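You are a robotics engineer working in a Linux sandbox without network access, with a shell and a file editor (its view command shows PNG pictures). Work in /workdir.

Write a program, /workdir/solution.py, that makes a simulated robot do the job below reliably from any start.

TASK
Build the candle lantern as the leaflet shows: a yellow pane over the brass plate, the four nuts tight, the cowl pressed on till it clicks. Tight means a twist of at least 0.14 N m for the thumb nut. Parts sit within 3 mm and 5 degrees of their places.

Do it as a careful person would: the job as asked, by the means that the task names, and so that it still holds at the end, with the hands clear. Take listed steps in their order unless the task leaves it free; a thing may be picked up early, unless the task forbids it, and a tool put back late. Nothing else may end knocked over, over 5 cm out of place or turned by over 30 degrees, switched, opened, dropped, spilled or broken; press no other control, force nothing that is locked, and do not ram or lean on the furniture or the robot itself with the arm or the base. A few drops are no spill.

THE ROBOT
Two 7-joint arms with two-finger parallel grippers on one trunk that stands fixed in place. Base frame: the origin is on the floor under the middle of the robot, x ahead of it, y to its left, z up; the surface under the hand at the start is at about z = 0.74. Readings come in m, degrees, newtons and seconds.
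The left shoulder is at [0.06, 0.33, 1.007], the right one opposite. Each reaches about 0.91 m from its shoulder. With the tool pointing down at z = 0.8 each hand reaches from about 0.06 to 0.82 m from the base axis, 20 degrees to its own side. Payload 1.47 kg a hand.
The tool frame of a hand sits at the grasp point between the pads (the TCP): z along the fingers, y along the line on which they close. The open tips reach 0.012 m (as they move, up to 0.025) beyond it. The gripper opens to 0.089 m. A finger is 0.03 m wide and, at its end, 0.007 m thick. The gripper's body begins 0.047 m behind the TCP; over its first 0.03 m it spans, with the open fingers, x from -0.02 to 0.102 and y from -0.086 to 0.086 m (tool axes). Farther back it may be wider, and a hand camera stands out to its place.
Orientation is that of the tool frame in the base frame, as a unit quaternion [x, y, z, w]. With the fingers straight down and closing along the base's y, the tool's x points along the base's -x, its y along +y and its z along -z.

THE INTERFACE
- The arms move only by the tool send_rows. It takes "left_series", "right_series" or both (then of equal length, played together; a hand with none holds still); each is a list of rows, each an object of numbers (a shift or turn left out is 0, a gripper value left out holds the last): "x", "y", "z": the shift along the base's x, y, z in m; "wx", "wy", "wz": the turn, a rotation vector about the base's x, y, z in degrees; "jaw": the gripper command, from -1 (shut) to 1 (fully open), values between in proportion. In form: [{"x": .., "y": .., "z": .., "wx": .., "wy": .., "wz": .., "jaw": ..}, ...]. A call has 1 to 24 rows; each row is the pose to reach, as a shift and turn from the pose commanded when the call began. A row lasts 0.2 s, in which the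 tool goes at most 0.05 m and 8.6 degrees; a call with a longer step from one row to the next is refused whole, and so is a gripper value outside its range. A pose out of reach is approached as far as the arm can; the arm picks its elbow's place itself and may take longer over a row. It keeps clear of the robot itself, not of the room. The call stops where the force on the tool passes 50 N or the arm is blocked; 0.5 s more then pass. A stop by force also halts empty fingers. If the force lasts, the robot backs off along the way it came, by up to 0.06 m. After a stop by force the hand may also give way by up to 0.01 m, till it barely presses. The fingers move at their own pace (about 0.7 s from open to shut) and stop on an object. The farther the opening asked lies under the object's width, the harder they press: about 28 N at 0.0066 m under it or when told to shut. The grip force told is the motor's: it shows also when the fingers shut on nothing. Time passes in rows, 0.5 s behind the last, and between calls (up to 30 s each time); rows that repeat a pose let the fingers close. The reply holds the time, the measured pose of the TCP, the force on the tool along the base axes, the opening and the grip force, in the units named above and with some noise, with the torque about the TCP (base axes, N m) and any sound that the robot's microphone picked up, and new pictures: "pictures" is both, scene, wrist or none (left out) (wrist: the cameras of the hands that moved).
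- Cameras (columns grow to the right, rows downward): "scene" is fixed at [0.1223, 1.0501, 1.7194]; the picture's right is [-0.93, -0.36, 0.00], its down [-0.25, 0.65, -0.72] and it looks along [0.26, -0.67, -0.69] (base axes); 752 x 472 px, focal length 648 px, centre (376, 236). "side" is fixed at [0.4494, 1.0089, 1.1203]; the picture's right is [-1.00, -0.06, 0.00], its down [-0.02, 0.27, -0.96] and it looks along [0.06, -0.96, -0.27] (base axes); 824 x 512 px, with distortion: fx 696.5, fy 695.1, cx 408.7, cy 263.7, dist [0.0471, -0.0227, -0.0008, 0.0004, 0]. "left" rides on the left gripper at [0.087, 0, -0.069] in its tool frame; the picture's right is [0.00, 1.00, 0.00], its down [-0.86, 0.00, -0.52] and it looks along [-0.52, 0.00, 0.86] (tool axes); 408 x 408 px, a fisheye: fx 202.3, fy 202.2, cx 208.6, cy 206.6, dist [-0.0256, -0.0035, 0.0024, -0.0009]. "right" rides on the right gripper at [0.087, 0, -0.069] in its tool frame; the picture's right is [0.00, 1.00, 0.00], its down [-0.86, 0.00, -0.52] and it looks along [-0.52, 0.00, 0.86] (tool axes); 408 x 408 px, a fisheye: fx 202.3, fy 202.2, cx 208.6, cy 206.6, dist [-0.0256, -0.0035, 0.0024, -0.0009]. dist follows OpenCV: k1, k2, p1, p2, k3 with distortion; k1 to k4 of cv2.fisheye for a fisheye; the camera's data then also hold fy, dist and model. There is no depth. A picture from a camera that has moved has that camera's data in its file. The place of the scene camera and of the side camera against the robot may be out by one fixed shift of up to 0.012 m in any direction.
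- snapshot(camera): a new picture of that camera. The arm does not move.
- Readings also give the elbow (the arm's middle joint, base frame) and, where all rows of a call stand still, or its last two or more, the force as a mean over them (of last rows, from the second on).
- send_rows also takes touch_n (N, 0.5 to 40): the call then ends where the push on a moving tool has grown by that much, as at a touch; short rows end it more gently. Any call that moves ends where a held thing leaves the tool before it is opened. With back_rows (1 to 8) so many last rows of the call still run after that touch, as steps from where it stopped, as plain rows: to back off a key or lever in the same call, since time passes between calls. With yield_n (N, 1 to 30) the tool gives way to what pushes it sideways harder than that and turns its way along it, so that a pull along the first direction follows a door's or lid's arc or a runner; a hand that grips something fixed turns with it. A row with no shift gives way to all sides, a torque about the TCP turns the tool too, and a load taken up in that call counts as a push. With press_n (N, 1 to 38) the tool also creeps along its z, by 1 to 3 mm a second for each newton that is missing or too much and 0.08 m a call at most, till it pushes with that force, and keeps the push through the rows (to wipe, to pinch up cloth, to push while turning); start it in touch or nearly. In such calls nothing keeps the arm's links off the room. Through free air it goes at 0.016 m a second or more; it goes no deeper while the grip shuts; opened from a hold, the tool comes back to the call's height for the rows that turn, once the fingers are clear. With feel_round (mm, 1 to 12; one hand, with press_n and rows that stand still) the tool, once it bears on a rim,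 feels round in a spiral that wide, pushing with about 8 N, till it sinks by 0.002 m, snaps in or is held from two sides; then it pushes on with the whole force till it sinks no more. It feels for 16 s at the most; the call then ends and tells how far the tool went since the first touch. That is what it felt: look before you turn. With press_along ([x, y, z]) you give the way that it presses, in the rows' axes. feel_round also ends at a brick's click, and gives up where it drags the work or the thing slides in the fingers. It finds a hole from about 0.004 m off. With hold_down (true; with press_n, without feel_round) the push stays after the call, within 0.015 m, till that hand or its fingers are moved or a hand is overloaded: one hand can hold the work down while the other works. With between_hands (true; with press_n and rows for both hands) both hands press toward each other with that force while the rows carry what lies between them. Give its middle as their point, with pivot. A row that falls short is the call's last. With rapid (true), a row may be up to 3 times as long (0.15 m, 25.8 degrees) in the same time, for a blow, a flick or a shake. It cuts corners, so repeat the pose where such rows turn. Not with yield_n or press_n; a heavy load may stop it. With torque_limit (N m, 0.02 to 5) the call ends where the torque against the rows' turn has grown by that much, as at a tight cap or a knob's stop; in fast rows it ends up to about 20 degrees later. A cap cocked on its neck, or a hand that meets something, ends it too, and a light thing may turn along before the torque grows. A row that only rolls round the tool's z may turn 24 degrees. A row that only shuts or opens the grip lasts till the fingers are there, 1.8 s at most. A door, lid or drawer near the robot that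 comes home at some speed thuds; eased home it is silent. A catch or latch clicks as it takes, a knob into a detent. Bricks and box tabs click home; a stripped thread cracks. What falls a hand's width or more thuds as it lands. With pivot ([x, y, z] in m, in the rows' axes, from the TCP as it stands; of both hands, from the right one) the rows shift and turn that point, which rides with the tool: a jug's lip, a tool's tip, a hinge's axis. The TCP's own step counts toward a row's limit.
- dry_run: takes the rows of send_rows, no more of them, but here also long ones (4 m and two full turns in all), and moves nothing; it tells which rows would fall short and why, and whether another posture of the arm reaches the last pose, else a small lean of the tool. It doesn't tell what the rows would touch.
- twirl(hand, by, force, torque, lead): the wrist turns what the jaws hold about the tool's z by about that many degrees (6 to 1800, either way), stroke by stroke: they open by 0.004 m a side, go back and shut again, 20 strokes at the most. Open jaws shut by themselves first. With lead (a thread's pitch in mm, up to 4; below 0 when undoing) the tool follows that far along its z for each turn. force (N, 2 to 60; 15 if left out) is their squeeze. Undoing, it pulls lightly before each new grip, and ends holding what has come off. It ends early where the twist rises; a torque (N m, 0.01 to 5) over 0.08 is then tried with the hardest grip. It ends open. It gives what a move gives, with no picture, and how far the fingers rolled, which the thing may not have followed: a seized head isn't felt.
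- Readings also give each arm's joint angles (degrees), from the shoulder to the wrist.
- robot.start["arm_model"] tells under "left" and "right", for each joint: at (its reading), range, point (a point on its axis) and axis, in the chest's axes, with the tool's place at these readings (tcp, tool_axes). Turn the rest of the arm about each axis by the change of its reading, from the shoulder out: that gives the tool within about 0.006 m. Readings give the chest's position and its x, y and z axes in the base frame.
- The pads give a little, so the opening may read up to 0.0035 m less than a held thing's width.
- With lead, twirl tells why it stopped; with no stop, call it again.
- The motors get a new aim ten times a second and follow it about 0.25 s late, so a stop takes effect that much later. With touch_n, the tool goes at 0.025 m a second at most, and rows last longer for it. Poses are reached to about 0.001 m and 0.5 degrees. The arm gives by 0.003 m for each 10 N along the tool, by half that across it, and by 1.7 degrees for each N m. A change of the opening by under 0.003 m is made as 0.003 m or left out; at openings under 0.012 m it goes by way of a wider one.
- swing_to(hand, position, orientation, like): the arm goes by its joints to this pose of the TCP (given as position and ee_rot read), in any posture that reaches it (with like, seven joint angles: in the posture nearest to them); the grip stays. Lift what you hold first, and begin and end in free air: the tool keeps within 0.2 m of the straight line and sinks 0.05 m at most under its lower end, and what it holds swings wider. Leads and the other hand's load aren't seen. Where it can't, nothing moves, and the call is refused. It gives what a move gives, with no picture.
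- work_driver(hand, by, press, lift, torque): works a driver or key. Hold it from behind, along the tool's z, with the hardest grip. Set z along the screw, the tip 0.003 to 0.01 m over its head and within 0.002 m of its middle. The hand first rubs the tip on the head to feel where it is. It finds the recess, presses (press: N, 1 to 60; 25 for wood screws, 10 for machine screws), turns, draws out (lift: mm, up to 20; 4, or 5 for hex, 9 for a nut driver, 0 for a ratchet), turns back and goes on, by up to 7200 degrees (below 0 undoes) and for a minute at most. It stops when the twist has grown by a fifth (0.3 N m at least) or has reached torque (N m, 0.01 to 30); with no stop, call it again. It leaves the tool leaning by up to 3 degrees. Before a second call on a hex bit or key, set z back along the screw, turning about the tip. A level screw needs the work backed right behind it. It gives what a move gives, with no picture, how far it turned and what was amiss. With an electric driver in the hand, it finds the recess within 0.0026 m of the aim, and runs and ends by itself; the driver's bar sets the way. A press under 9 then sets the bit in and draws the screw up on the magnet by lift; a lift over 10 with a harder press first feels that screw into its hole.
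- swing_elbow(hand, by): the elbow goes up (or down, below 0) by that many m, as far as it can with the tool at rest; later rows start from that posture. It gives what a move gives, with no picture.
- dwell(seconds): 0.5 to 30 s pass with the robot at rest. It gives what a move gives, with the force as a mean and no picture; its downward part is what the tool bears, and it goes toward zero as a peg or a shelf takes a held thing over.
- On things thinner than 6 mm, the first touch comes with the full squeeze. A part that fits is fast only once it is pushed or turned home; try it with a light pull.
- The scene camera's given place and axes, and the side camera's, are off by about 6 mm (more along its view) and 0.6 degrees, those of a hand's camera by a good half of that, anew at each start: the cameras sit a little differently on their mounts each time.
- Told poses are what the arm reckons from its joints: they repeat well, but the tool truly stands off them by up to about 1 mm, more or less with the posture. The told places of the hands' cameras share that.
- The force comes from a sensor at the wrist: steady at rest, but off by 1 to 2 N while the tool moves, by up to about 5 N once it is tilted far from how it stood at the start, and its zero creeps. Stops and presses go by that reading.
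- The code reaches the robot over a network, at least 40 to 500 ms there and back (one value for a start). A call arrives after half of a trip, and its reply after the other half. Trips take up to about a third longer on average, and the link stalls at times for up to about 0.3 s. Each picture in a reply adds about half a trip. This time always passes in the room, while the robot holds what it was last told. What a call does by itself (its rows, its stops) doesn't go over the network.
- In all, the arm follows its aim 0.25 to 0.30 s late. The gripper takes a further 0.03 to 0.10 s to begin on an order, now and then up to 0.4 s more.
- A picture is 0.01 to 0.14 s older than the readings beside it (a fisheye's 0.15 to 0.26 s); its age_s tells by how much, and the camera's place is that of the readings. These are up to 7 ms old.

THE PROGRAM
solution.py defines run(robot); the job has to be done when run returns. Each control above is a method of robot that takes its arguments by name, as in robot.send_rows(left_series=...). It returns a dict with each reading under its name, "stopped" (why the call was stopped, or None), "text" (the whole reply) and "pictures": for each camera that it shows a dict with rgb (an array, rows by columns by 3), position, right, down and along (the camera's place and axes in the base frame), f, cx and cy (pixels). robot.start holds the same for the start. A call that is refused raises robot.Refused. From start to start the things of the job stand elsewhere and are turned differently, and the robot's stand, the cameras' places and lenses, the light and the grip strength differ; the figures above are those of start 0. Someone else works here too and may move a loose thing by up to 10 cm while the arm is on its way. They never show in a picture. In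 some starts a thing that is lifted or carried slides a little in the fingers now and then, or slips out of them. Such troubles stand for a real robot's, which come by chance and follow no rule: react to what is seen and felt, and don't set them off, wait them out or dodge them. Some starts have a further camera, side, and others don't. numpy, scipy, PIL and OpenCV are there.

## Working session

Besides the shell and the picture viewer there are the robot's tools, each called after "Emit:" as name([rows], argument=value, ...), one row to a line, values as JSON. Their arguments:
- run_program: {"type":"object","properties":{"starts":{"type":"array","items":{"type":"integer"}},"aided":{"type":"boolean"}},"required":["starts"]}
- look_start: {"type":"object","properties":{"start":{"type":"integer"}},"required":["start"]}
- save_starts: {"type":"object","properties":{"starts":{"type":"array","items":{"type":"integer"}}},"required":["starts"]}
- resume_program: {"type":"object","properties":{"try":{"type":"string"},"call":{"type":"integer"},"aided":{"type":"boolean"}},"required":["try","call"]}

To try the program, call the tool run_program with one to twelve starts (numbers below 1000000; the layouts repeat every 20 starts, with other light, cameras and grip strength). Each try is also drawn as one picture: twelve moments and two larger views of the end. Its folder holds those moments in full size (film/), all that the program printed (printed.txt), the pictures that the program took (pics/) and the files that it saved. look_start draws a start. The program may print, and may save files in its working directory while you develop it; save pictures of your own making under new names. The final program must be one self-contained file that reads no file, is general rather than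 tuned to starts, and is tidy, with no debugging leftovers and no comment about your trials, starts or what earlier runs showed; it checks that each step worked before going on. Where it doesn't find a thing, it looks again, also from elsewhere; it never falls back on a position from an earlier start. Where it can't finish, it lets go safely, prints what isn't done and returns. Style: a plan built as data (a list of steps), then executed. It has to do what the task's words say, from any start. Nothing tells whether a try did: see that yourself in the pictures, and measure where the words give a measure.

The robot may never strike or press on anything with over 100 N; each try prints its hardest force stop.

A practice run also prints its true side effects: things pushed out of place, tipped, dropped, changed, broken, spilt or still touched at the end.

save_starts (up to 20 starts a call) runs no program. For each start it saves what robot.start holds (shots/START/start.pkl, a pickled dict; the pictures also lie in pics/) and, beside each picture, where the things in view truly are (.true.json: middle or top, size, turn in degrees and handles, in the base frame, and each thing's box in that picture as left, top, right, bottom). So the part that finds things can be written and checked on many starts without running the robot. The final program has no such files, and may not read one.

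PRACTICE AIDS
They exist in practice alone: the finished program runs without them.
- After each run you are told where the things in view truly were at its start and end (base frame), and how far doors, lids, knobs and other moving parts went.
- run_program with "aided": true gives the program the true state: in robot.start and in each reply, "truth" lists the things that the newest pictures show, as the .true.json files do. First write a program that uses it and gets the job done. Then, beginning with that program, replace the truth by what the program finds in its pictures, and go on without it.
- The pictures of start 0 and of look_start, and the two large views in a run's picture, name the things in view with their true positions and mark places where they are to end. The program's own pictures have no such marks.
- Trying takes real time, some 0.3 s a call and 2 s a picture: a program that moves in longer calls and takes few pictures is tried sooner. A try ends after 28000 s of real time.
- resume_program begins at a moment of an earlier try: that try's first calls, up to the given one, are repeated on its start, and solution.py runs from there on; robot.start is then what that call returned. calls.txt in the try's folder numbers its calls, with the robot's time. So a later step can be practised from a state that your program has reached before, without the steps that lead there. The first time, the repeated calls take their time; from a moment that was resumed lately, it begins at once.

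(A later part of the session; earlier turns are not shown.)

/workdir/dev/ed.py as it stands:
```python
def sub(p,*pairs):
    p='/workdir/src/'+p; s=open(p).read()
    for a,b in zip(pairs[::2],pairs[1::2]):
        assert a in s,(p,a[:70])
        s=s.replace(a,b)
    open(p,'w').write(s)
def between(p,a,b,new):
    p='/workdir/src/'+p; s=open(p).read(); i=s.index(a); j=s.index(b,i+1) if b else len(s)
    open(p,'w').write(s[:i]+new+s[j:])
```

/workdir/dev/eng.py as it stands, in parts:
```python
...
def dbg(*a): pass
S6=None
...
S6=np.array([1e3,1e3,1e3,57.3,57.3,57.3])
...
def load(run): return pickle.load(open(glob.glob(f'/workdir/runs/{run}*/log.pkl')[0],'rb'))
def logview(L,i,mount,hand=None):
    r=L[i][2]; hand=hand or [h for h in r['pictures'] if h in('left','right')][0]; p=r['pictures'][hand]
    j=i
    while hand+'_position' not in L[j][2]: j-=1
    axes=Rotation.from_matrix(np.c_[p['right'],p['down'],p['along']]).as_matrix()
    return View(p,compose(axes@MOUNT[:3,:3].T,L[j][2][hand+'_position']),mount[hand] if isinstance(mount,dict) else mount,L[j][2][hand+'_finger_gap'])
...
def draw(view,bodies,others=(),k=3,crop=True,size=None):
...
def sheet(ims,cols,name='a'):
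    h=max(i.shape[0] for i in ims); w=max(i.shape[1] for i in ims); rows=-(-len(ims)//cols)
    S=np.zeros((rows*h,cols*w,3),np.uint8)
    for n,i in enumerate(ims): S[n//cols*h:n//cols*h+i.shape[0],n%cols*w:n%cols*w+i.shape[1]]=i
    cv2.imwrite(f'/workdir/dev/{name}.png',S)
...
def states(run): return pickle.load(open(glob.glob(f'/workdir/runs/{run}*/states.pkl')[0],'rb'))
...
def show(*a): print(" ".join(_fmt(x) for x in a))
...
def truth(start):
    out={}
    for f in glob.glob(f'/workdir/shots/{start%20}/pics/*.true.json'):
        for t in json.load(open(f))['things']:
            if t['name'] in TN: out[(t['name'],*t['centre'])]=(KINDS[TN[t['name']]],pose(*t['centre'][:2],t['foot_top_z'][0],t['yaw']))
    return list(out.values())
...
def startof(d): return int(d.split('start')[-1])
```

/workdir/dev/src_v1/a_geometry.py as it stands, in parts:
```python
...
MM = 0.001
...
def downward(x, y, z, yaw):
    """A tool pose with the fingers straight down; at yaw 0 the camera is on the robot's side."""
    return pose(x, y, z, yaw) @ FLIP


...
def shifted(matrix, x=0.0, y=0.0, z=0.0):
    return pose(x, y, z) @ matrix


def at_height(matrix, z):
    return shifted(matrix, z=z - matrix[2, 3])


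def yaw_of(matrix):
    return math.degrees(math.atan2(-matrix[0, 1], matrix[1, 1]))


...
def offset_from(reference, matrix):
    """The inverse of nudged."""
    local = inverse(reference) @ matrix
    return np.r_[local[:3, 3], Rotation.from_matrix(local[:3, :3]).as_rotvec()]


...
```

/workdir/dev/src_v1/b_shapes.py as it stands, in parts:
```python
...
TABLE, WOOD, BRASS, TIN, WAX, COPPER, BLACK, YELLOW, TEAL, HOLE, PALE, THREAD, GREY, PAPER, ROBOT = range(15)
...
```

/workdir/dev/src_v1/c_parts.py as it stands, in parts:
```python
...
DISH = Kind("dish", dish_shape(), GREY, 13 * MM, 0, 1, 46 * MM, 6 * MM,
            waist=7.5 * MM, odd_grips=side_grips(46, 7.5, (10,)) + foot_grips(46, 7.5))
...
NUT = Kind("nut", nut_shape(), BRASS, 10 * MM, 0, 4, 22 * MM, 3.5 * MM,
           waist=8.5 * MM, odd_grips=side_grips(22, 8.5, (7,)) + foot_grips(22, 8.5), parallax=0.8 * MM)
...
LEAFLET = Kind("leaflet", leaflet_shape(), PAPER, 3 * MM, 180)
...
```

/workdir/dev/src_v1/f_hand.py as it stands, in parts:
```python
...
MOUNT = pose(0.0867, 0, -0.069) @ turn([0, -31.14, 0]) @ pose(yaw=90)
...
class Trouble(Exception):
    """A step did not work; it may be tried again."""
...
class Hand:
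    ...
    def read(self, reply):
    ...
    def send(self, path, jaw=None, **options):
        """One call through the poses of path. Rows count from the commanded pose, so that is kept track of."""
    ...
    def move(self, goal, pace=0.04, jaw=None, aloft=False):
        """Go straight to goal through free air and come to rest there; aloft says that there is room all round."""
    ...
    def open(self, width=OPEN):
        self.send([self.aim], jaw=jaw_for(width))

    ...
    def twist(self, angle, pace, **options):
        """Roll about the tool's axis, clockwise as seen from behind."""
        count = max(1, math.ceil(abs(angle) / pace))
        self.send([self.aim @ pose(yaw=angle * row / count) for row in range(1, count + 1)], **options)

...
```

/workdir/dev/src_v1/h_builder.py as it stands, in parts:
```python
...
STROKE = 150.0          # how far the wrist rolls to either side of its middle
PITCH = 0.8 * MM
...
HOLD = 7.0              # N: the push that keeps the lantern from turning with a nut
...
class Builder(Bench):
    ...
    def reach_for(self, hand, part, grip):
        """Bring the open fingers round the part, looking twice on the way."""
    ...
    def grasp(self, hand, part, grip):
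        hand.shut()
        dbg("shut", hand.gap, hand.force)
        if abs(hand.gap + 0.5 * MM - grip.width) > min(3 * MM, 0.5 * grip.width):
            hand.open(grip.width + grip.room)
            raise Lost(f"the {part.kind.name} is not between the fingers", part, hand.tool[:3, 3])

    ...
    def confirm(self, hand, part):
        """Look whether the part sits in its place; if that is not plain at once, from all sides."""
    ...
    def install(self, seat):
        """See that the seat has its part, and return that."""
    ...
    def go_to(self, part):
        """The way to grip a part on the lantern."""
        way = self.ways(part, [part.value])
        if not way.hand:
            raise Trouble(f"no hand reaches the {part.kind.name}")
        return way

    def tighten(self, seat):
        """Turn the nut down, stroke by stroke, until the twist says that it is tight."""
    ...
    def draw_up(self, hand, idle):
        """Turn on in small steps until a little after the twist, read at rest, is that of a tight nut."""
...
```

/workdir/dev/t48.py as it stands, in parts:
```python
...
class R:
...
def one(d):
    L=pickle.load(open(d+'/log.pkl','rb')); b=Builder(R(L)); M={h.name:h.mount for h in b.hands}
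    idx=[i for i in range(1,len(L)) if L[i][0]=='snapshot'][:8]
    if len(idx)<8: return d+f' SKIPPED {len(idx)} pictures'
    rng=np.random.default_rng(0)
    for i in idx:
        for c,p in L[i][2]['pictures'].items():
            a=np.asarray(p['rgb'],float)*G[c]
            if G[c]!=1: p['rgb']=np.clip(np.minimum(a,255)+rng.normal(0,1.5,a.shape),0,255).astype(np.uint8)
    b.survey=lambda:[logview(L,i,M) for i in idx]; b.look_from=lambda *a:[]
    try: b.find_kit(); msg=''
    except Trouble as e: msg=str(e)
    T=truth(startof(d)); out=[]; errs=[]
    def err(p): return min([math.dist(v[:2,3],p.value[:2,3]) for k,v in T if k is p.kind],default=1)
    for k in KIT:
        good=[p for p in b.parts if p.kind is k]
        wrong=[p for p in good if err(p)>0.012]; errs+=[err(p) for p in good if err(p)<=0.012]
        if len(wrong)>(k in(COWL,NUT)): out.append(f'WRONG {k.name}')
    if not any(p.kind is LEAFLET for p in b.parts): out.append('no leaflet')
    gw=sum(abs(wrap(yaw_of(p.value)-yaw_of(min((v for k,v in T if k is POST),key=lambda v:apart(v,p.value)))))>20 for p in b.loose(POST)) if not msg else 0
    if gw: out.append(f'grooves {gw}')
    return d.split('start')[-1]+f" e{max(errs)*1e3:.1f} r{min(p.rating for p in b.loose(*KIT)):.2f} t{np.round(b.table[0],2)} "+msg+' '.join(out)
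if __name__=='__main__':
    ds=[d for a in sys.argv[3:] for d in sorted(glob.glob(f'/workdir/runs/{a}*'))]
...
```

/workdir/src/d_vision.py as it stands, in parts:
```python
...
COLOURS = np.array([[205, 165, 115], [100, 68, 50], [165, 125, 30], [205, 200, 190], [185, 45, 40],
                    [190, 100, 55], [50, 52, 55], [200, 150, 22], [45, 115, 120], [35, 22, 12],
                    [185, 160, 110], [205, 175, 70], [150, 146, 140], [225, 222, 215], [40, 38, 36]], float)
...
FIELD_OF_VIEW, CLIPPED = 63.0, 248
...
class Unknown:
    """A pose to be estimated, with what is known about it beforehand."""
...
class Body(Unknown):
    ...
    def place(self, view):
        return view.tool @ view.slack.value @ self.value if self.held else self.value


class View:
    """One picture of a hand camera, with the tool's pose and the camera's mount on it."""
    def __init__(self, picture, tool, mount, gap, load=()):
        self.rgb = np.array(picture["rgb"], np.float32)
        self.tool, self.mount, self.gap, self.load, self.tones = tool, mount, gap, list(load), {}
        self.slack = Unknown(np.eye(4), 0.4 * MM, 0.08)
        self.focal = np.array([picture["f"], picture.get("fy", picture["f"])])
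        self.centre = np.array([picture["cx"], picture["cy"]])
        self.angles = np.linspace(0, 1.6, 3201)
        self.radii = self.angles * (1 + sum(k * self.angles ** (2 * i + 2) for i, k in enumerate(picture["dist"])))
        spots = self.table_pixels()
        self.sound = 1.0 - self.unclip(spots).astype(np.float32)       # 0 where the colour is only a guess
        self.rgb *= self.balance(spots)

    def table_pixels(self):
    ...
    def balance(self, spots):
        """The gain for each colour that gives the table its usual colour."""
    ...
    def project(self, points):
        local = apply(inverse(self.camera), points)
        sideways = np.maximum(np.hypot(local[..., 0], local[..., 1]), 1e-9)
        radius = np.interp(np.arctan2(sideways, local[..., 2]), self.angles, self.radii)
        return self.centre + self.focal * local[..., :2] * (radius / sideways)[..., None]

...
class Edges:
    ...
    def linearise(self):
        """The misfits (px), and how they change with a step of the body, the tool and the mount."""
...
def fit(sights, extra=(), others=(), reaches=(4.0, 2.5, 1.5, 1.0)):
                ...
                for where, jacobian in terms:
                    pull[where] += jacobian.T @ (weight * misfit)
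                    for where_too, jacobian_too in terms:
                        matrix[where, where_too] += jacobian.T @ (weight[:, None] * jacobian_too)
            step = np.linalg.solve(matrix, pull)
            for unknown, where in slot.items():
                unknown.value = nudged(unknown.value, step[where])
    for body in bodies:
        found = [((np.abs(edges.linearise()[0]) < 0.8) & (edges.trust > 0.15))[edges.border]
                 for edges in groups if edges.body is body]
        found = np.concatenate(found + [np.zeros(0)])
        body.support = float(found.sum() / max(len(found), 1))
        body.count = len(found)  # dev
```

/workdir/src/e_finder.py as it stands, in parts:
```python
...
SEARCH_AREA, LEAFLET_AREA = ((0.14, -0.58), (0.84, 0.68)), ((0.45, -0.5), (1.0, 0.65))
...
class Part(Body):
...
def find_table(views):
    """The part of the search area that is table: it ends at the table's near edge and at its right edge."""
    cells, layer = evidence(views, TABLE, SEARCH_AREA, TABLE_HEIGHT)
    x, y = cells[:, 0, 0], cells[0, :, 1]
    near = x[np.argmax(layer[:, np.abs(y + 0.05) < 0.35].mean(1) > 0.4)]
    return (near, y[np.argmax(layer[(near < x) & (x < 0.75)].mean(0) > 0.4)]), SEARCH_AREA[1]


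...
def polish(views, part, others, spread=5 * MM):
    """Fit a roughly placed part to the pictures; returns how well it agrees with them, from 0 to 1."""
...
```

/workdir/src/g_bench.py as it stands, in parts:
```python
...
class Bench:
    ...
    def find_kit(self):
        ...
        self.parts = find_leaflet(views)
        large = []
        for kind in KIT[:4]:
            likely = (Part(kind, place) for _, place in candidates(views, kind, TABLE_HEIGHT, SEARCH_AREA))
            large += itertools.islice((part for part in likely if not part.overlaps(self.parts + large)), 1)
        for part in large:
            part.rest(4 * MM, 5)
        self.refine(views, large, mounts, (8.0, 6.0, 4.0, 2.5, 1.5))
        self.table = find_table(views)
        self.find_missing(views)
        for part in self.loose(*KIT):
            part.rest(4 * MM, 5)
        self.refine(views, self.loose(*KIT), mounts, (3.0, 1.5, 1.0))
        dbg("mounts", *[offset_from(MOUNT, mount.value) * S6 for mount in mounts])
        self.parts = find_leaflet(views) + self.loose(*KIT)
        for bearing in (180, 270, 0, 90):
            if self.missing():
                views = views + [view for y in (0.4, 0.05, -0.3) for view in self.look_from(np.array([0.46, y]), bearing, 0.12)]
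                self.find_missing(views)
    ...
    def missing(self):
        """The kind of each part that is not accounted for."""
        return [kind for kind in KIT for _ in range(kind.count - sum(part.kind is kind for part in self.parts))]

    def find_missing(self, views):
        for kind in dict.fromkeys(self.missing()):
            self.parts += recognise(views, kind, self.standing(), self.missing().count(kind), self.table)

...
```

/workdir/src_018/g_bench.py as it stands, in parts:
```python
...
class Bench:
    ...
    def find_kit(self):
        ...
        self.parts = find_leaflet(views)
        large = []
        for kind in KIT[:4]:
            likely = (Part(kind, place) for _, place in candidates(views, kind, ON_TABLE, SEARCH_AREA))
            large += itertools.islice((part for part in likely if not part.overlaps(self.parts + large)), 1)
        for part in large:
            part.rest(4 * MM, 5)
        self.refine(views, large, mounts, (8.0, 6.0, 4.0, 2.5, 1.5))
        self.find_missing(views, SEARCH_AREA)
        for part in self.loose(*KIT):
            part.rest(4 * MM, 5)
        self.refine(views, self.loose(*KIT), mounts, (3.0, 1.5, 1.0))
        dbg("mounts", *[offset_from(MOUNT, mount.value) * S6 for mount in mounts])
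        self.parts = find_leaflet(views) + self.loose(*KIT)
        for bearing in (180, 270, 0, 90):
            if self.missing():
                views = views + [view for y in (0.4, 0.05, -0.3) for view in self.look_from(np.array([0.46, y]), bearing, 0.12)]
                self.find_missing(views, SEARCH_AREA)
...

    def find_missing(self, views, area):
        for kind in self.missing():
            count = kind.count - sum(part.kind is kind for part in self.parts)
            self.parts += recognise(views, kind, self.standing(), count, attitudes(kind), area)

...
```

```bash
cd /workdir && python - <<'E'
exec(open('dev/eng.py').read())
np.set_printoptions(precision=1)
L=load('036_start265')
for i in list(range(533,546))+list(range(563,583)):
    k,kw,r=L[i]
    if k!='send_rows': print(i,k); continue
    h='right'
    rows=kw.get('right_series') or kw.get('left_series')
    print(i,r['t'],len(rows),{a:round(b*(1000 if a in'xyz' else 1),1) for a,b in rows[-1].items() if abs(b)>1e-4},np.array(r[h+'_position'])*1000,'gap',r[h+'_finger_gap'],'F',r[h+'_contact_force'])
for i in (575,577,578): print([l for l in L[i][2]['text'].split('\n') if not l.startswith(('left_','right_','chest','t:'))])
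E
```

```text
533 snapshot
534 1124.4 2 {'y': 0.2, 'z': -8.2, 'wx': 0.0, 'wy': -0.0, 'wz': -0.1} [427.1  73.8 909.2] gap 0.038 F [0.2, 0.0, -0.6]
535 1126.4 4 {'z': -22.6, 'wx': 0.0, 'wy': 0.0, 'wz': -0.0} [426.7  74.5 886.5] gap 0.038 F [0.4, -0.3, -0.4]
536 1127.6 1 {'jaw': -0.3} [426.7  74.4 886.6] gap 0.032 F [0.5, -0.4, -0.4]
537 1129.7 6 {'wx': -0.2, 'wy': -0.1, 'wz': 135.0} [426.8  73.7 886.4] gap 0.032 F [0.4, -0.4, -0.3]
538 1130.9 2 {'wx': -0.1, 'wy': 0.1, 'wz': 0.0} [426.7  73.8 886.5] gap 0.032 F [0.7, -0.1, -0.4]
539 1132.4 2 {'jaw': -1.0} [426.6  73.9 886.5] gap 0.0212 F [0.3, 0.0, -0.1]
540 1139.6 22 {'wx': -0.0, 'wy': -0.0, 'wz': 88.2} [426.8  75.  885.9] gap 0.0204 F [-2.6, -3.2, 7.5]
541 1141.4 1 {'jaw': -0.3} [426.8  75.  885.9] gap 0.0316 F [0.4, -0.3, -0.5]
542 1144.8 12 {'wx': 0.4, 'wy': -0.1, 'wz': -90.0} [426.8  74.7 881. ] gap 0.0316 F [0.4, -0.1, -0.7]
543 1146.0 2 {'y': -0.5, 'z': 5.0, 'wy': 0.3} [426.7  73.9 885.9] gap 0.0316 F [0.4, -0.1, -0.7]
544 1147.5 2 {'jaw': -1.0} [426.7  73.8 886. ] gap 0.0204 F [0.3, 0.2, -0.4]
545 1153.2 22 {'wx': 0.0, 'wy': -0.1, 'wz': 90.1} [426.9  73.9 885.4] gap 0.0204 F [-2.4, -2.9, 6.2]
563 1201.8 2 {'x': -0.6, 'z': 4.7, 'wx': -0.3, 'wy': 0.5, 'wz': 0.0} [426.4  74.6 883.4] gap 0.0316 F [0.6, -0.1, -0.7]
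564 1203.3 2 {'jaw': -1.0} [426.4  74.9 883.2] gap 0.0204 F [0.1, 0.6, -0.7]
565 1209.0 22 {'wx': 0.0, 'wy': 0.1, 'wz': 90.4} [426.9  73.7 882.8] gap 0.0204 F [-2.0, -3.8, 7.7]
566 1210.6 1 {'jaw': -0.3} [427.   73.6 882.8] gap 0.0316 F [0.4, 0.0, -0.7]
567 1213.9 12 {'wx': 0.6, 'wy': -0.4, 'wz': -90.0} [426.1  74.8 878.3] gap 0.0316 F [0.4, 0.0, -0.1]
568 1215.1 2 {'x': 0.7, 'y': -0.6, 'z': 5.3, 'wx': -0.1, 'wy': 0.3, 'wz': 0.0} [426.9  74.1 883.3] gap 0.0316 F [0.6, -0.2, -0.6]
569 1216.6 2 {'jaw': -1.0} [426.8  74.  883.2] gap 0.0204 F [-0.2, -1.1, -0.2]
570 1222.4 22 {'wx': -0.1, 'wy': 0.1, 'wz': 89.9} [428.   74.4 882.4] gap 0.0204 F [-0.9, -3.3, 7.1]
571 1224.1 1 {'jaw': -0.3} [428.1  74.5 882.5] gap 0.0316 F [0.4, -0.3, -0.4]
572 1227.3 12 {'wx': 0.5, 'wy': 0.0, 'wz': -90.0} [426.1  73.9 878.3] gap 0.032 F [-1.3, -1.3, 2.6]
573 1228.6 2 {'x': 0.7, 'y': 0.3, 'z': 5.3, 'wx': -0.1, 'wy': 0.1, 'wz': 0.0} [427.6  73.9 882.1] gap 0.0316 F [0.7, -0.6, -0.8]
574 1230.3 2 {'jaw': -1.0} [426.8  73.8 882.3] gap 0.0204 F [-0.1, -2.2, 0.0]
575 1239.2 22 {'wx': -0.1, 'wy': -0.1, 'wz': 90.0} [425.1  76.8 881.4] gap 0.0204 F [-4.6, 0.0, 7.6]
576 1240.8 1 {'jaw': -0.3} [425.   76.8 881.4] gap 0.0316 F [0.4, -0.2, -0.8]
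577 1244.1 12 {'wx': -0.0, 'wy': 1.0, 'wz': -90.0} [426.6  73.4 878.5] gap 0.032 F [-1.9, -2.7, 4.7]
578 1245.4 2 {'x': 0.2, 'y': 0.8, 'z': 5.1, 'wx': -0.5, 'wy': -0.5, 'wz': -0.0} [427.2  74.5 880.5] gap 0.0316 F [-0.7, -0.8, -3.3]
579 1246.6 2 {'x': -0.4, 'y': -0.3, 'z': 3.1, 'wx': 0.0, 'wy': -0.2, 'wz': 0.1} [426.8  75.1 885.1] gap 0.0316 F [-0.4, -0.6, -0.9]
580 1248.3 2 {'jaw': -1.0} [426.7  75.  885.2] gap 0.0 F [-0.1, -0.1, -0.3]
581 1249.8 1 {'jaw': -0.1} [426.7  74.9 885.2] gap 0.038 F [0.2, -0.3, -0.5]
582 1251.1 2 {'z': 38.4} [427.1  74.9 923.9] gap 0.038 F [0.2, -0.2, -0.7]
["right joints allow a turn about the tool's z of: [40.0, -350.0]"]
["right joints allow a turn about the tool's z of: [310.0, -80.0]"]
["right joints allow a turn about the tool's z of: [310.0, -80.0]"]
```

```bash
cd /workdir && cat > dev/t49.py <<'E'
"""back-twists in tighten: sink and force"""
import pickle,glob,sys,numpy as np,re
np.set_printoptions(suppress=True,precision=1,linewidth=200)
rows=[]
for d in [d for a in sys.argv[1:] for d in sorted(glob.glob(f'/workdir/runs/{a}*'))]:
    try: L=pickle.load(open(d+'/log.pkl','rb'))
    except Exception: continue
    out=[]
    for i in range(3,len(L)-1):
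        k,kw,r=L[i-2]
        if k=='send_rows' and 'torque_limit' in kw and L[i][0]=='send_rows' and isinstance(L[i][2],dict) and isinstance(r,dict):
            h='left' if 'left_series' in kw else 'right'
            z=[L[j][2][h+'_position'][2]*1000 for j in (i-3,i-2,i-1,i)]
            F=L[i][2][h+'_contact_force']
            out.append((z[1]-z[0],z[2]-z[1],z[3]-z[2],z[3],np.hypot(*F[:2]),F[2]))
    if not out: continue
    a=np.array(out); rows+=out
    moves=[l.split('[')[1].strip(']\n') for l in open(d+'/dbg.txt') if 'NOTE nut' in l]
    print(d.split('/')[-1],len(a),'sink',a[:,2].mean().round(1),a[:,2].min().round(1),'zmin',a[:,3].min().round(1),'Fxy',a[:,4].max().round(1),'Fz',a[:,5].max(),'|',' ; '.join(' '.join(f'{float(x):.1f}' for x in m.split()) for m in moves))
a=np.array(rows); print(a.mean(0),np.percentile(a,[1,50,99],axis=0))
E
ls runs | sed 's/_start.*//' | uniq -c | tr '\n' ' '; python dev/t49.py 027 028 029 036
```

```text
      1 002       1 003       1 004       1 005       6 006       1 007       1 008       1 009       1 010       1 011       1 012      10 013       4 014       1 015       1 016      12 017      12 018       1 019       8 020       6 021       4 022      10 023      12 024      12 025      12 026      12 027      12 028      12 029      12 030      12 031       8 036 027_start134 34 sink -3.6 -5.7 zmin 878.0 Fxy 1.0 Fz 3.2 | 1.1 -1.4 -0.3 ; -0.3 -1.6 -0.8 ; 1.5 -0.4 0.5 ; 2.4 0.7 -2.2
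027_start140 34 sink -3.2 -5.0 zmin 878.4 Fxy 1.0 Fz 0.5 | 1.0 -0.6 -0.2 ; -1.0 -0.3 -0.4 ; -2.5 -1.4 -0.8 ; 1.3 -0.1 -1.0
027_start141 35 sink -4.5 -6.2 zmin 877.7 Fxy 1.2 Fz 1.5 | 1.1 0.6 -0.7 ; -0.5 -1.6 -1.5 ; -0.4 -1.1 0.7 ; 1.5 -1.1 -1.1
027_start142 33 sink -3.3 -4.7 zmin 877.8 Fxy 1.5 Fz 3.4 | 1.8 -0.8 -0.3 ; -1.2 -1.5 -0.2 ; 1.1 0.8 -0.6 ; 1.0 -0.3 -1.8
027_start143 34 sink -4.3 -6.3 zmin 877.2 Fxy 0.9 Fz 2.9 | -1.1 0.1 0.1 ; 0.8 -2.5 -3.8 ; -0.5 -1.2 0.4 ; 1.1 -1.4 -0.4
027_start144 33 sink -4.3 -6.5 zmin 877.6 Fxy 1.6 Fz 3.3 | -0.2 2.1 -2.2 ; 1.2 0.8 0.4 ; 1.1 0.5 -0.5 ; 2.5 -0.8 0.1
027_start145 33 sink -3.0 -4.8 zmin 878.2 Fxy 1.2 Fz 2.7 | 1.2 -0.8 0.0 ; -1.1 -1.6 -0.3 ; 0.3 0.6 -0.3 ; 0.8 -1.1 -0.0
027_start146 34 sink -3.9 -5.9 zmin 877.7 Fxy 1.3 Fz 1.3 | 1.5 1.1 -1.8 ; 1.0 -0.4 0.3 ; 1.7 0.4 0.1 ; 3.2 1.0 -3.7
027_start147 34 sink -3.0 -5.9 zmin 877.4 Fxy 2.3 Fz 6.0 | 1.7 -0.1 -0.4 ; 0.9 -2.9 -0.1 ; -1.5 -0.4 -0.3 ; 1.3 -0.9 -1.2
027_start148 34 sink -3.4 -5.4 zmin 878.0 Fxy 0.9 Fz 1.6 | 0.3 2.7 -1.9 ; 0.2 0.6 0.0 ; 0.8 -0.3 0.0 ; 2.7 0.1 -2.6
027_start149 32 sink -3.4 -5.7 zmin 879.0 Fxy 2.5 Fz 5.7 | -0.7 1.2 -2.0 ; 2.0 -0.7 -0.4 ; 0.9 1.0 0.1 ; 3.6 0.1 -2.4
027_start150 34 sink -3.8 -5.5 zmin 878.1 Fxy 1.5 Fz 4.9 | 0.3 1.0 -2.4 ; 1.5 -1.8 -0.7 ; 0.6 1.2 -0.9 ; 3.9 -0.6 -1.4
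028_start151 34 sink -4.0 -5.8 zmin 878.0 Fxy 1.4 Fz 1.9 | 0.9 2.5 -2.6 ; 1.6 -0.1 -0.0 ; 0.3 1.8 -0.3 ; 2.5 -0.8 -0.1
028_start152 34 sink -3.0 -4.5 zmin 878.5 Fxy 1.0 Fz 1.2 | 0.8 -0.4 -0.8 ; -0.4 -2.5 -2.0 ; -2.8 -0.3 -0.7 ; 0.4 -0.8 -0.8
028_start153 34 sink -3.8 -5.9 zmin 877.2 Fxy 3.0 Fz 5.6 | 1.2 1.0 -0.7 ; 2.3 -1.3 -0.5 ; 0.5 -1.2 -0.3 ; 1.4 -3.8 0.1
028_start154 35 sink -4.0 -5.8 zmin 877.6 Fxy 1.3 Fz 0.8 | 1.2 -1.1 -0.5 ; 0.2 -3.2 -0.5 ; 0.6 -0.6 0.7 ; 2.3 -1.1 -2.0
028_start155 33 sink -3.7 -5.4 zmin 878.1 Fxy 0.6 Fz 0.3 | -0.1 1.8 -1.8 ; 0.9 0.3 0.2 ; 0.3 1.2 -0.8 ; 1.6 -0.2 -0.1
028_start156 32 sink -3.2 -4.7 zmin 878.6 Fxy 1.2 Fz 0.7 | 0.7 -0.5 -0.3 ; -0.7 -1.5 -1.3 ; 1.7 0.2 -0.1 ; 1.0 -1.4 -0.9
028_start157 36 sink -2.9 -5.1 zmin 878.1 Fxy 1.2 Fz 1.2 | 0.8 -0.3 -0.7 ; -1.1 -0.9 -0.5 ; 0.6 -0.5 0.1 ; 1.0 -0.9 -0.6
028_start158 34 sink -3.7 -5.9 zmin 877.8 Fxy 2.4 Fz 3.1 | -0.5 2.1 -2.0 ; -0.8 1.2 -0.3 ; -0.8 1.0 -1.7 ; 1.2 -0.5 -0.2
028_start159 33 sink -3.1 -4.7 zmin 878.4 Fxy 1.3 Fz 0.7 | 1.2 2.0 -0.3 ; 1.5 -2.5 -1.0 ; 1.0 0.3 -0.5 ; 1.6 0.0 -1.3
028_start161 35 sink -4.5 -6.4 zmin 876.0 Fxy 1.0 Fz 0.7 | 1.2 -0.1 -0.7 ; -1.1 -1.9 -1.6 ; 0.3 -1.3 0.2 ; 0.8 -0.5 -0.8
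028_start164 33 sink -3.6 -5.5 zmin 878.2 Fxy 1.3 Fz 3.6 | 1.0 0.6 -2.3 ; 0.8 1.1 -0.5 ; -0.7 0.5 -0.6 ; 2.1 -0.5 -0.1
028_start169 32 sink -3.6 -6.0 zmin 878.5 Fxy 0.6 Fz 0.6 | 0.3 2.7 -1.6 ; 1.4 -0.6 -0.4 ; 0.5 1.5 -0.2 ; 1.4 -0.9 -0.3
029_start155 33 sink -3.5 -4.9 zmin 878.3 Fxy 0.7 Fz 0.4 | -0.5 2.2 -2.3 ; 0.6 1.0 -0.2 ; 0.4 0.9 -0.7 ; 1.5 -1.1 -0.0
029_start160 33 sink -3.1 -4.4 zmin 878.3 Fxy 0.9 Fz 0.7 | 0.9 -0.5 -1.0 ; 0.0 -2.4 -1.0 ; -1.3 -1.3 -0.2 ; 1.6 -0.6 -1.0
029_start161 33 sink -4.3 -6.0 zmin 876.0 Fxy 1.4 Fz 1.5 | 1.5 -0.2 -0.8 ; 2.3 -4.0 -3.6 ; 1.0 -1.4 0.4 ; 0.1 -1.0 -0.8
029_start162 34 sink -3.2 -4.9 zmin 877.9 Fxy 1.3 Fz 1.1 | 1.0 -0.7 -1.1 ; -0.3 -1.7 -0.4 ; 1.6 0.3 0.5 ; 1.2 -0.9 0.2
029_start163 34 sink -4.0 -6.0 zmin 877.8 Fxy 2.0 Fz 3.6 | -0.4 -0.7 -0.4 ; 0.2 -1.5 -1.2 ; -0.6 -1.1 0.3 ; 0.3 -0.9 -0.0
029_start165 32 sink -3.5 -5.2 zmin 877.3 Fxy 1.7 Fz 2.9 | -0.2 -0.4 -1.3 ; -1.4 -1.0 -0.3 ; 1.1 0.5 0.8 ; 0.7 -0.6 -0.2
029_start166 34 sink -3.9 -5.4 zmin 878.1 Fxy 1.5 Fz 1.2 | 0.1 2.7 -0.7 ; 1.0 -0.1 -0.1 ; 0.5 0.3 0.2 ; 2.4 0.0 -2.5
029_start167 33 sink -3.8 -5.8 zmin 877.4 Fxy 2.8 Fz 4.4 | 1.2 -0.9 -0.1 ; -0.9 -0.7 -0.2 ; -1.2 -7.2 -4.1 ; 0.6 -0.2 -1.6
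029_start168 35 sink -4.2 -6.0 zmin 877.6 Fxy 1.8 Fz 2.4 | -4.3 6.4 -6.7 ; 0.6 -2.5 -0.9 ; -1.0 0.7 0.1 ; 2.8 0.5 -0.4
029_start170 34 sink -4.2 -7.0 zmin 877.7 Fxy 1.5 Fz 2.8 | -0.2 3.6 -2.6 ; 1.2 -1.2 -0.4 ; 0.5 1.1 -0.6 ; 2.5 -0.8 -1.1
029_start174 35 sink -4.0 -7.4 zmin 877.8 Fxy 2.5 Fz 4.8 | -0.1 -1.8 -0.6 ; 0.1 -3.4 -0.8 ; -1.4 -1.1 -0.3 ; 1.3 -0.9 -1.6
029_start175 35 sink -3.5 -5.0 zmin 878.4 Fxy 0.8 Fz 0.5 | -0.4 1.5 -2.2 ; 1.1 1.2 0.1 ; 0.6 1.3 -0.6 ; 2.0 -0.9 -0.4
036_start260 33 sink -3.3 -4.6 zmin 878.9 Fxy 1.3 Fz 0.5 | 1.6 -1.3 -0.9 ; -0.8 -2.5 -1.1 ; -1.4 -1.8 -0.2 ; 1.1 -1.2 -1.2
036_start261 34 sink -3.9 -6.0 zmin 878.0 Fxy 2.1 Fz 5.2 | -0.5 -1.7 0.1 ; 2.7 -4.5 -3.0 ; 0.2 -2.0 -0.6 ; 1.2 -0.5 -1.4
036_start262 35 sink -3.2 -4.6 zmin 879.2 Fxy 0.7 Fz 0.4 | 1.4 -0.1 -1.1 ; 0.4 -4.9 -4.3 ; -0.7 -0.9 -0.1 ; 1.8 0.6 -2.7
036_start265 24 sink -3.6 -4.9 zmin 878.3 Fxy 3.3 Fz 4.7 | 0.8 -1.1 -1.1 ; 1.0 -2.4 -2.3
036_start267 35 sink -3.9 -6.4 zmin 877.5 Fxy 3.0 Fz 5.5 | 0.9 0.5 -0.6 ; -0.6 -2.7 -0.5 ; -1.6 -1.0 -0.4 ; 0.6 -0.6 -0.0
036_start274 34 sink -3.7 -5.4 zmin 878.0 Fxy 1.1 Fz 1.3 | 0.1 -1.3 -1.2 ; 0.3 -3.2 -1.0 ; 1.3 -0.2 0.1 ; 1.0 -1.0 -0.3
[ -0.8  -0.   -3.7 880.5   0.6   0.2] [[ -1.8  -0.2  -6.  877.5   0.1  -1.2]
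 [ -0.8   0.   -4.  880.3   0.5   0.1]
 [  0.    0.1   0.3 884.2   1.9   4.4]]
```

```bash
cd /workdir && python - <<'E'
exec(open('dev/ed.py').read())
E
cat dev/ed.py; grep -n "^NUT\|^DISH" -A4 src/c_parts.py; grep -n "TABLE, " src/b_shapes.py
cat > dev/t50.py <<'E'
exec(open('/workdir/dev/eng.py').read())
L=load('036_start270')
M={h:Unknown(MOUNT,4*MM,0.4) for h in('left','right')}
ims=[]
for i in (51,53,55,57):
    v=logview(L,i,M); p=v.project(np.array([0.4748,0.2209,0.75])).round().astype(int)
    r=np.asarray(list(L[i][2]['pictures'].values())[0]['rgb'])
    for im in (r,v.rgb.clip(0,255).astype(np.uint8)):
        c=im[max(0,p[1]-45):p[1]+45,max(0,p[0]-45):p[0]+45,::-1]; ims.append(cv2.resize(c,(270,270),interpolation=cv2.INTER_CUBIC))
sheet(ims[::2]+ims[1::2],4)
E
python dev/t50.py
```

```text
def sub(p,*pairs):
    p='/workdir/src/'+p; s=open(p).read()
    for a,b in zip(pairs[::2],pairs[1::2]):
        assert a in s,(p,a[:70])
        s=s.replace(a,b)
    open(p,'w').write(s)
def between(p,a,b,new):
    p='/workdir/src/'+p; s=open(p).read(); i=s.index(a); j=s.index(b,i+1) if b else len(s)
    open(p,'w').write(s[:i]+new+s[j:])
208:DISH = Kind("dish", dish_shape(), GREY, 13 * MM, 0, 1, 46 * MM, 6 * MM,
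209-            waist=7.5 * MM, odd_grips=side_grips(46, 7.5, (10,)) + foot_grips(46, 7.5))
210-CANDLE = Kind("candle", candle_shape(), WAX, 30 * MM, 0, 1, 38 * MM, 17 * MM,
211-              waist=21 * MM, odd_grips=side_grips(38, 21, (12, 5)) + foot_grips(38, 21))
212-POST = Kind("post", post_shape(), WOOD, 70 * MM, 360, 4, 20 * MM, 52 * MM, SIDES, stand=10 * MM, waist=48 * MM, flip_axis=(1, 1, 0),
--
218:NUT = Kind("nut", nut_shape(), BRASS, 10 * MM, 0, 4, 22 * MM, 3.5 * MM,
219-           waist=8.5 * MM, odd_grips=side_grips(22, 8.5, (7,)) + foot_grips(22, 8.5), parallax=0.8 * MM)
220-HOOD = Kind("hood", hood_shape(), COPPER, 8 * MM, 90, 1, 24 * MM, 33 * MM,
221-            waist=18 * MM, odd_grips=side_grips(70, 18, (0, -15), SIDES) + foot_grips(70, 18, SIDES))
222-COWL = Kind("cowl", cowl_shape(), BLACK, 13 * MM, 0, 1, 36 * MM, 5 * MM,
6:TABLE, WOOD, BRASS, TIN, WAX, COPPER, BLACK, YELLOW, TEAL, HOLE, PALE, THREAD, GREY, PAPER, ROBOT = range(15)
```

View /workdir/dev/a.png

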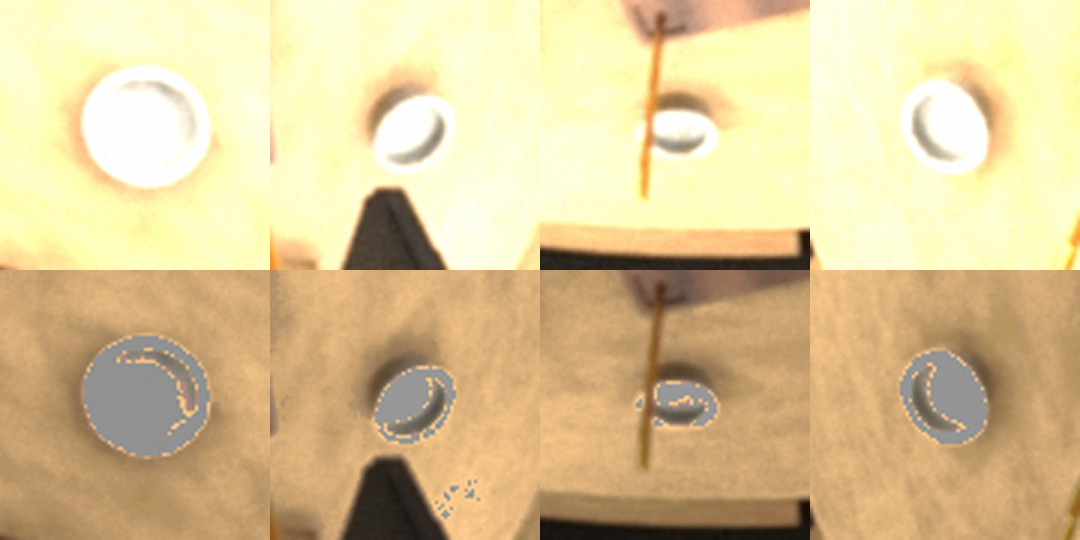

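```bash
cd /workdir && cp -r src dev/src_v2a && python - <<'E'
exec(open('dev/ed.py').read())
between('h_builder.py','    def tighten(self, seat):','    def draw_up(','''    def tighten(self, seat):
        """Screw the nut down, and see that it then sits in its place."""
        nut = self.install(seat)
        way = self.go_to(nut)
        before = self.base.value  # dev
        with contextlib.suppress(Lost):         # the pictures will tell whether it is the nut that has moved, or the lantern
            self.screw_down(way.hand, nut, way.grip, seat.place[2, 3])
        self.confirm(way.hand, nut)
        dbg("NOTE nut", nut.fast, offset_from(before, self.base.value)[[0, 1, 5]] * S6[[0, 1, 5]])
        if not nut.fast:
            raise Trouble("the nut is not tight")

    def screw_down(self, hand, nut, grip, lowest):
        """Turn the nut, stroke by stroke, until the twist says that it is tight; lowest is its height then."""
        self.reach_for(hand, nut, grip)
        centre, idle = shifted(hand.aim, z=-nut.seat[2, 3]), []

        def regrip():
            """Go back by eighths of a turn, which brings the pads onto flats again."""
            hand.open(NUT.width + 10 * MM)
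            hand.send([shifted(hand.aim, z=5 * MM)] * 2)        # after a push the hand would sink onto the frame
            hand.twist(-45 * ((STROKE - hand.wrist) // 45), 23)
            idle.append(hand.torque[2])
            hand.move(downward(*centre[:2, 3], centre[2, 3] + max(nut.seat[2, 3], lowest + 2 * MM), yaw_of(hand.tool)))
            idle.append(hand.torque[2])
            self.grasp(hand, nut, grip)

        for _ in range(16):
            regrip()
            start = hand.wrist
            if not nut.fast:
                hand.twist(start + STROKE, 12.6, press_n=HOLD, torque_limit=0.1)
            nut.seat = at_height(nut.seat, max(lowest, nut.seat[2, 3] - PITCH * (start - hand.wrist) / 360))
            if hand.stopped or nut.fast:
                regrip()
                nut.fast = self.draw_up(hand, np.mean(idle[-6:]))
                if nut.fast:
                    nut.seat = at_height(nut.seat, lowest)
                    break
        hand.open(NUT.width + 10 * MM)

''')
E
cat > dev/t51.py <<'E'
"""dish under overexposure: variants of unclip"""
exec(open('/workdir/dev/eng.py').read())
old=View.unclip
def v1(self,spots):
    cut=self.rgb>CLIPPED; burnt=cut[spots].mean(0)>0.2
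    blue=self.rgb[...,2].copy(); top=min(np.percentile(blue[spots],90),CLIPPED-15)
    pale=np.clip((blue-top)/(CLIPPED-top),0,1)*burnt[1]*cut[...,1]
    self.rgb[...,2]=np.where(pale>0,top,blue)
    for ch in (1,0):
        guess=self.rgb[...,ch+1]*COLOURS[TABLE,ch]/COLOURS[TABLE,ch+1]
        self.rgb[...,ch]=np.maximum(self.rgb[...,ch],guess*(burnt[ch]&cut[...,ch]&(burnt[1]|~cut[...,1:].any(2))))
    self.rgb+=pale[...,None]*(self.rgb[...,:1]*COLOURS[TIN]/COLOURS[TIN,0]-self.rgb)
    return burnt[1]&cut[...,1]&(pale<0.5)
for name,f in (('old',old),('v1',v1)):
    View.unclip=f; ims=[]
    for rn,idx,pos in (('036_start270',(51,53,55,57),(0.4748,0.2209)),):
        L=load(rn); st=states(rn)[1]
        M={h:Unknown(m,4*MM,0.4) for h,(m,_) in zip(('left','right'),st['hands'])}
        T=[v for k,v in truth(startof(rn)) if k is DISH][0]
        views=[logview(L,i,M) for i in idx]
        p=Part(DISH,[v for n,v,s in st['parts'] if n=='dish'][0])
        r=polish(views,p,[],3*MM); show(name,rn,p,r,(p.value-T)[:3,3]*1000)
        ims+=[draw(v,[p],k=6,size=270) for v in views]
    sheet(ims,4,name[0]=='o' and 'b' or 'a')
E
python dev/t51.py
```

```text
old 036_start270 [dish [474.42 220.3  739.87] yaw -0.50 n [ 0.03 -0.02] sup 0.41/263] 0.3735 [ 0.42 -1.7  -0.13]
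v1 036_start270 [dish [474.36 221.15 739.7 ] yaw -0.50 n [ 0.05 -0.01] sup 0.40/263] 0.3737 [ 0.36 -0.85 -0.3 ]
```

View /workdir/dev/a.png

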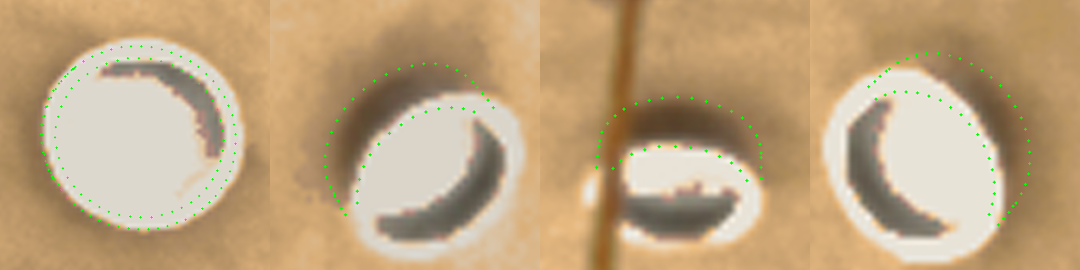

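```bash
cd /workdir && python - <<'E'
exec(open('dev/ed.py').read())
sub('d_vision.py','''        self.rgb *= self.balance(spots)
''','''        self.bloom = 0.8 if self.sound.all() else 1.4       # pixels by which an edge may show beside its place
        self.rgb *= self.balance(spots)
''','''(np.abs(edges.linearise()[0]) < 0.8)''','''(np.abs(edges.linearise()[0]) < edges.view.bloom)''')
E
python dev/t51.py; time python dev/t48.py 1.65 1 027 028;  python dev/t48.py 1 1.65 027 028; SRC=dev/src_v2a python dev/t48.py 1.65 1 027 028;  SRC=dev/src_v2a python dev/t48.py 1 1.65 027 028
```

```text
old 036_start270 [dish [474.42 220.3  739.87] yaw -0.50 n [ 0.03 -0.02] sup 0.63/263] 0.5706 [ 0.42 -1.7  -0.13]
v1 036_start270 [dish [474.36 221.15 739.7 ] yaw -0.50 n [ 0.05 -0.01] sup 0.62/263] 0.5765 [ 0.36 -0.85 -0.3 ]
{'left': 1.65, 'right': 1.0} 134 e2.2 r0.33 t[ 0.18 -0.58]  | 140 e1.3 r0.41 t[ 0.26 -0.51]  | 141 e1.6 r0.35 t[ 0.24 -0.58]  | 142 e1.7 r0.40 t[ 0.23 -0.56]  | 143 e1.2 r0.43 t[ 0.24 -0.58]  | 144 e1.3 r0.32 t[ 0.24 -0.58]  | 145 e1.6 r0.44 t[ 0.23 -0.58]  | 146 e1.6 r0.34 t[ 0.24 -0.58]  | 147 e1.5 r0.39 t[ 0.23 -0.58]  | 148 e1.9 r0.26 t[ 0.28 -0.58]  | 149 e1.6 r0.36 t[ 0.23 -0.56]  | 150 e4.9 r0.37 t[ 0.27 -0.51]  | 151 e1.7 r0.36 t[ 0.23 -0.56]  | 152 e3.2 r0.36 t[ 0.18 -0.58]  | 153 e2.1 r0.30 t[ 0.23 -0.58]  | 154 e1.9 r0.36 t[ 0.18 -0.58]  | 155 e2.0 r0.46 t[ 0.18 -0.51]  | 156 e1.5 r0.32 t[ 0.24 -0.58]  | 157 e0.9 r0.38 t[ 0.28 -0.51]  | 158 e1.2 r0.40 t[ 0.26 -0.56]  | 159 e1.2 r0.43 t[ 0.23 -0.58]  | 161 e2.9 r0.38 t[ 0.24 -0.58]  | 164 e1.4 r0.33 t[ 0.24 -0.58]  | 169 e1.4 r0.41 t[ 0.23 -0.56] 
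{'left': 1.0, 'right': 1.65} 134 e1.8 r0.22 t[ 0.18 -0.58]  | 140 e3.2 r0.40 t[ 0.28 -0.51]  | 141 e1.7 r0.30 t[ 0.24 -0.58]  | 142 e1.6 r0.36 t[ 0.23 -0.56]  | 143 e1.2 r0.40 t[ 0.24 -0.58]  | 144 e1.3 r0.31 t[ 0.24 -0.58]  | 145 e1.6 r0.34 t[ 0.23 -0.58]  | 146 e2.7 r0.32 t[ 0.24 -0.58]  | 147 e1.7 r0.38 t[ 0.23 -0.58]  | 148 e1.8 r0.25 t[ 0.28 -0.58]  | 149 e1.7 r0.33 t[ 0.23 -0.56]  | 150 e1.7 r0.31 t[ 0.31 -0.51]  | 151 e3.5 r0.43 t[ 0.23 -0.56]  | 152 e3.0 r0.37 t[ 0.18 -0.58]  | 153 e2.0 r0.29 t[ 0.23 -0.58]  | 154 e2.0 r0.37 t[ 0.18 -0.58]  | 155 e1.8 r0.40 t[ 0.18 -0.51]  | 156 e1.4 r0.30 t[ 0.24 -0.58]  | 157 e1.0 r0.35 t[ 0.28 -0.51]  | 158 e2.9 r0.41 t[ 0.26 -0.56]  | 159 e1.1 r0.43 t[ 0.23 -0.58]  | 161 e2.0 r0.31 t[ 0.24 -0.58]  | 164 e1.5 r0.26 t[ 0.24 -0.58]  | 169 e1.3 r0.35 t[ 0.23 -0.56] 
{'left': 1.65, 'right': 1.0} 134 e2.2 r0.27 t[ 0.18 -0.58]  | 140 e1.3 r0.35 t[ 0.26 -0.51]  | 141 e1.6 r0.29 t[ 0.24 -0.58]  | 142 e1.7 r0.40 t[ 0.23 -0.56]  | 143 e1.2 r0.39 t[ 0.24 -0.58]  | 144 e1.3 r0.32 t[ 0.24 -0.58]  | 145 e1.6 r0.40 t[ 0.23 -0.58]  | 146 e1.6 r0.32 t[ 0.24 -0.58]  | 147 e1.5 r0.32 t[ 0.23 -0.58]  | 148 e1.9 r0.22 t[ 0.28 -0.58]  | 149 e1.6 r0.30 t[ 0.23 -0.56]  | 150 e5.0 r0.31 t[ 0.27 -0.51]  | 151 e1.7 r0.34 t[ 0.23 -0.56]  | 152 e3.2 r0.29 t[ 0.18 -0.58]  | 153 e2.0 r0.26 t[ 0.23 -0.58]  | 154 e1.9 r0.30 t[ 0.18 -0.58]  | 155 e2.0 r0.38 t[ 0.18 -0.51]  | 156 e1.5 r0.27 t[ 0.24 -0.58]  | 157 e0.9 r0.37 t[ 0.28 -0.51]  | 158 e1.2 r0.32 t[ 0.26 -0.56]  | 159 e1.2 r0.39 t[ 0.23 -0.58]  | 161 e2.0 r0.32 t[ 0.24 -0.58]  | 164 e1.4 r0.23 t[ 0.24 -0.58]  | 169 e1.4 r0.34 t[ 0.23 -0.56] 
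Still running in the background as job /tmp/bash_jobs.1000/0413c77be056 (pid 14194).
real	2m25.049s
user	4m37.758s
sys	0m3.948s
```

```bash
cd /workdir && sleep 20; cat /tmp/bash_jobs.1000/0413c77be056/stdout | tail -1 | cut -c1-300; python - <<'E'
exec(open('dev/ed.py').read())
sub('g_bench.py','''        self.table = find_table(views)
        self.find_missing(views)''','''        self.table = find_table(views)
        self.find_missing(views, self.table)''','''                self.find_missing(views)
''','''                self.find_missing(views, SEARCH_AREA)
''','def find_missing(self, views):','def find_missing(self, views, area):','self.missing().count(kind), self.table)','self.missing().count(kind), area)')
E
ls -d runs/*start81; cat > dev/t52.py <<'E'
import sys; sys.argv=['x','1','1']
src=open('/workdir/dev/t48.py').read().replace("if __name__=='__main__'","if False").replace("    if not any(p.kind is LEAFLET","    for p in b.parts:\n        if 0.002<err(p)<0.012: show(p,p.rating,err(p))\n    if not any(p.kind is LEAFLET")
exec(src)
for d in glob.glob('/workdir/runs/*start81'): print(one(d))
E
python dev/t52.py; SRC=dev/src_v1 python dev/t52.py
```

```text
{'left': 1.0, 'right': 1.65} 134 e1.8 r0.21 t[ 0.18 -0.58]  | 140 e3.2 r0.40 t[ 0.28 -0.51]  | 141 e1.7 r0.30 t[ 0.24 -0.58]  | 142 e1.6 r0.32 t[ 0.23 -0.56]  | 143 e1.2 r0.39 t[ 0.24 -0.58]  | 144 e1.3 r0.31 t[ 0.24 -0.58]  | 145 e1.6 r0.34 t[ 0.23 -0.58]  | 146 e2.7 r0.32 t[ 0.24 -0.58]  | 147 e1.
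runs/023_start81
runs/025_start81
[yellow pane [603.25 229.06 748.09] yaw 79.81 n [ 0.07 -0.  ] sup 0.50/447] 0.3665 0.006977
81 e7.0 r0.25 t[ 0.24 -0.58] 
81 e1.6 r0.26 t[ 0.23 -0.58] 
[yellow pane [603.25 229.06 748.09] yaw 79.81 n [ 0.07 -0.  ] sup 0.50/447] 0.3665 0.006977
81 e7.0 r0.25 t[ 0.24 -0.58] 
81 e1.6 r0.26 t[ 0.24 -0.58] 
```

```bash
cd /workdir && cat > dev/t53.py <<'E'
"""forces at the end of free moves, by step"""
import pickle,glob,sys,numpy as np,collections
np.set_printoptions(suppress=True,precision=1,linewidth=200)
names=['find','base','dish','candle']+['post']*4+['pane']*4+['frame']+['nut','tight']*4+['hood','cowl','click']
C=collections.defaultdict(list)
for d in [d for a in sys.argv[1:] for d in sorted(glob.glob(f'/workdir/runs/{a}*'))]:
    try: L=pickle.load(open(d+'/log.pkl','rb'))
    except Exception: continue
    lines=[l.split(': ',1) for l in open(d+'/dbg.txt') if l[0].isdigit() and ': ' in l]
    keeps=[(int(n),int(t.split()[1])) for n,t in lines if t.startswith('KEEP')]
    for i in range(1,len(L)):
        k,kw,r=L[i]
        if k!='send_rows' or not isinstance(r,dict) or 'touch_n' in kw or 'press_n' in kw: continue
        h='left' if 'left_series' in kw else 'right'; rows=kw[h+'_series']
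        F=np.array(r[h+'_contact_force'])
        if np.hypot(*F[:2])>3.5 or F[2]>3.5 or F[2]<-6:
            step=names[[s for n,s in keeps if n<i][-1]]
            prev=[t.split()[0].strip(',') for n,t in lines if int(n)<i][-1]
            what='jaw' if all(abs(rows[-1][a])<1e-6 for a in ('x','y','z','wz')) else 'up' if rows[-1]['z']>0.002 else 'down' if rows[-1]['z']<-0.002 else 'level'
            C[(step,prev,what)].append((d.split('/')[-1][:3]+'_'+d.split('start')[-1],i,F))
for key,v in sorted(C.items()):
    v.sort(key=lambda e:-np.linalg.norm(e[2])); print(key,len(v),*[f'{a}:{b}{c}' for a,b,c in v[:3]])
E
python dev/t53.py 026 027 028 029
```

```text
('click', 'pressed', 'level') 1 028_161:884[ 0.8 -0.3  4. ]
('click', 'pressed', 'up') 26 028_161:882[-3.4  1.9 13.8] 028_161:914[-2.8  1.7 13.4] 028_161:924[-4.7  1.6 12.7]
('cowl', 'heard', 'level') 1 028_161:836[ 0.2 -0.2  3.9]
('cowl', 'heard', 'up') 1 028_161:835[-0.8 -1.1  6.5]
('cowl', 'pressed', 'level') 12 028_158:805[1.1 0.2 5.3] 027_134:777[-0.3 -0.4  4.9] 028_164:890[ 1.5 -1.1  4.1]
('cowl', 'pressed', 'up') 73 027_145:975[-0.9 -2.3 12.7] 027_150:796[-4.2  0.2 12.2] 028_152:808[-2.1 -1.2 12.5]
('cowl', 'pushed', 'up') 18 029_166:771[ 0.2  0.5 10.2] 029_162:784[-0.5 -1.2  9.3] 029_174:815[1.3 1.7 9. ]
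('nut', 'LIFT', 'level') 2 029_167:579[-0.5 -3.5 -0.6] 029_167:578[-0.4 -3.5 -0.3]
('tight', 'shut', 'jaw') 1 029_167:759[-1.9 -3.  -0.3]
('tight', 'shut', 'level') 14 028_153:662[-3.   0.   5.6] 027_147:523[-1.4 -0.2  6. ] 027_149:741[2.5 0.5 5.5]
```

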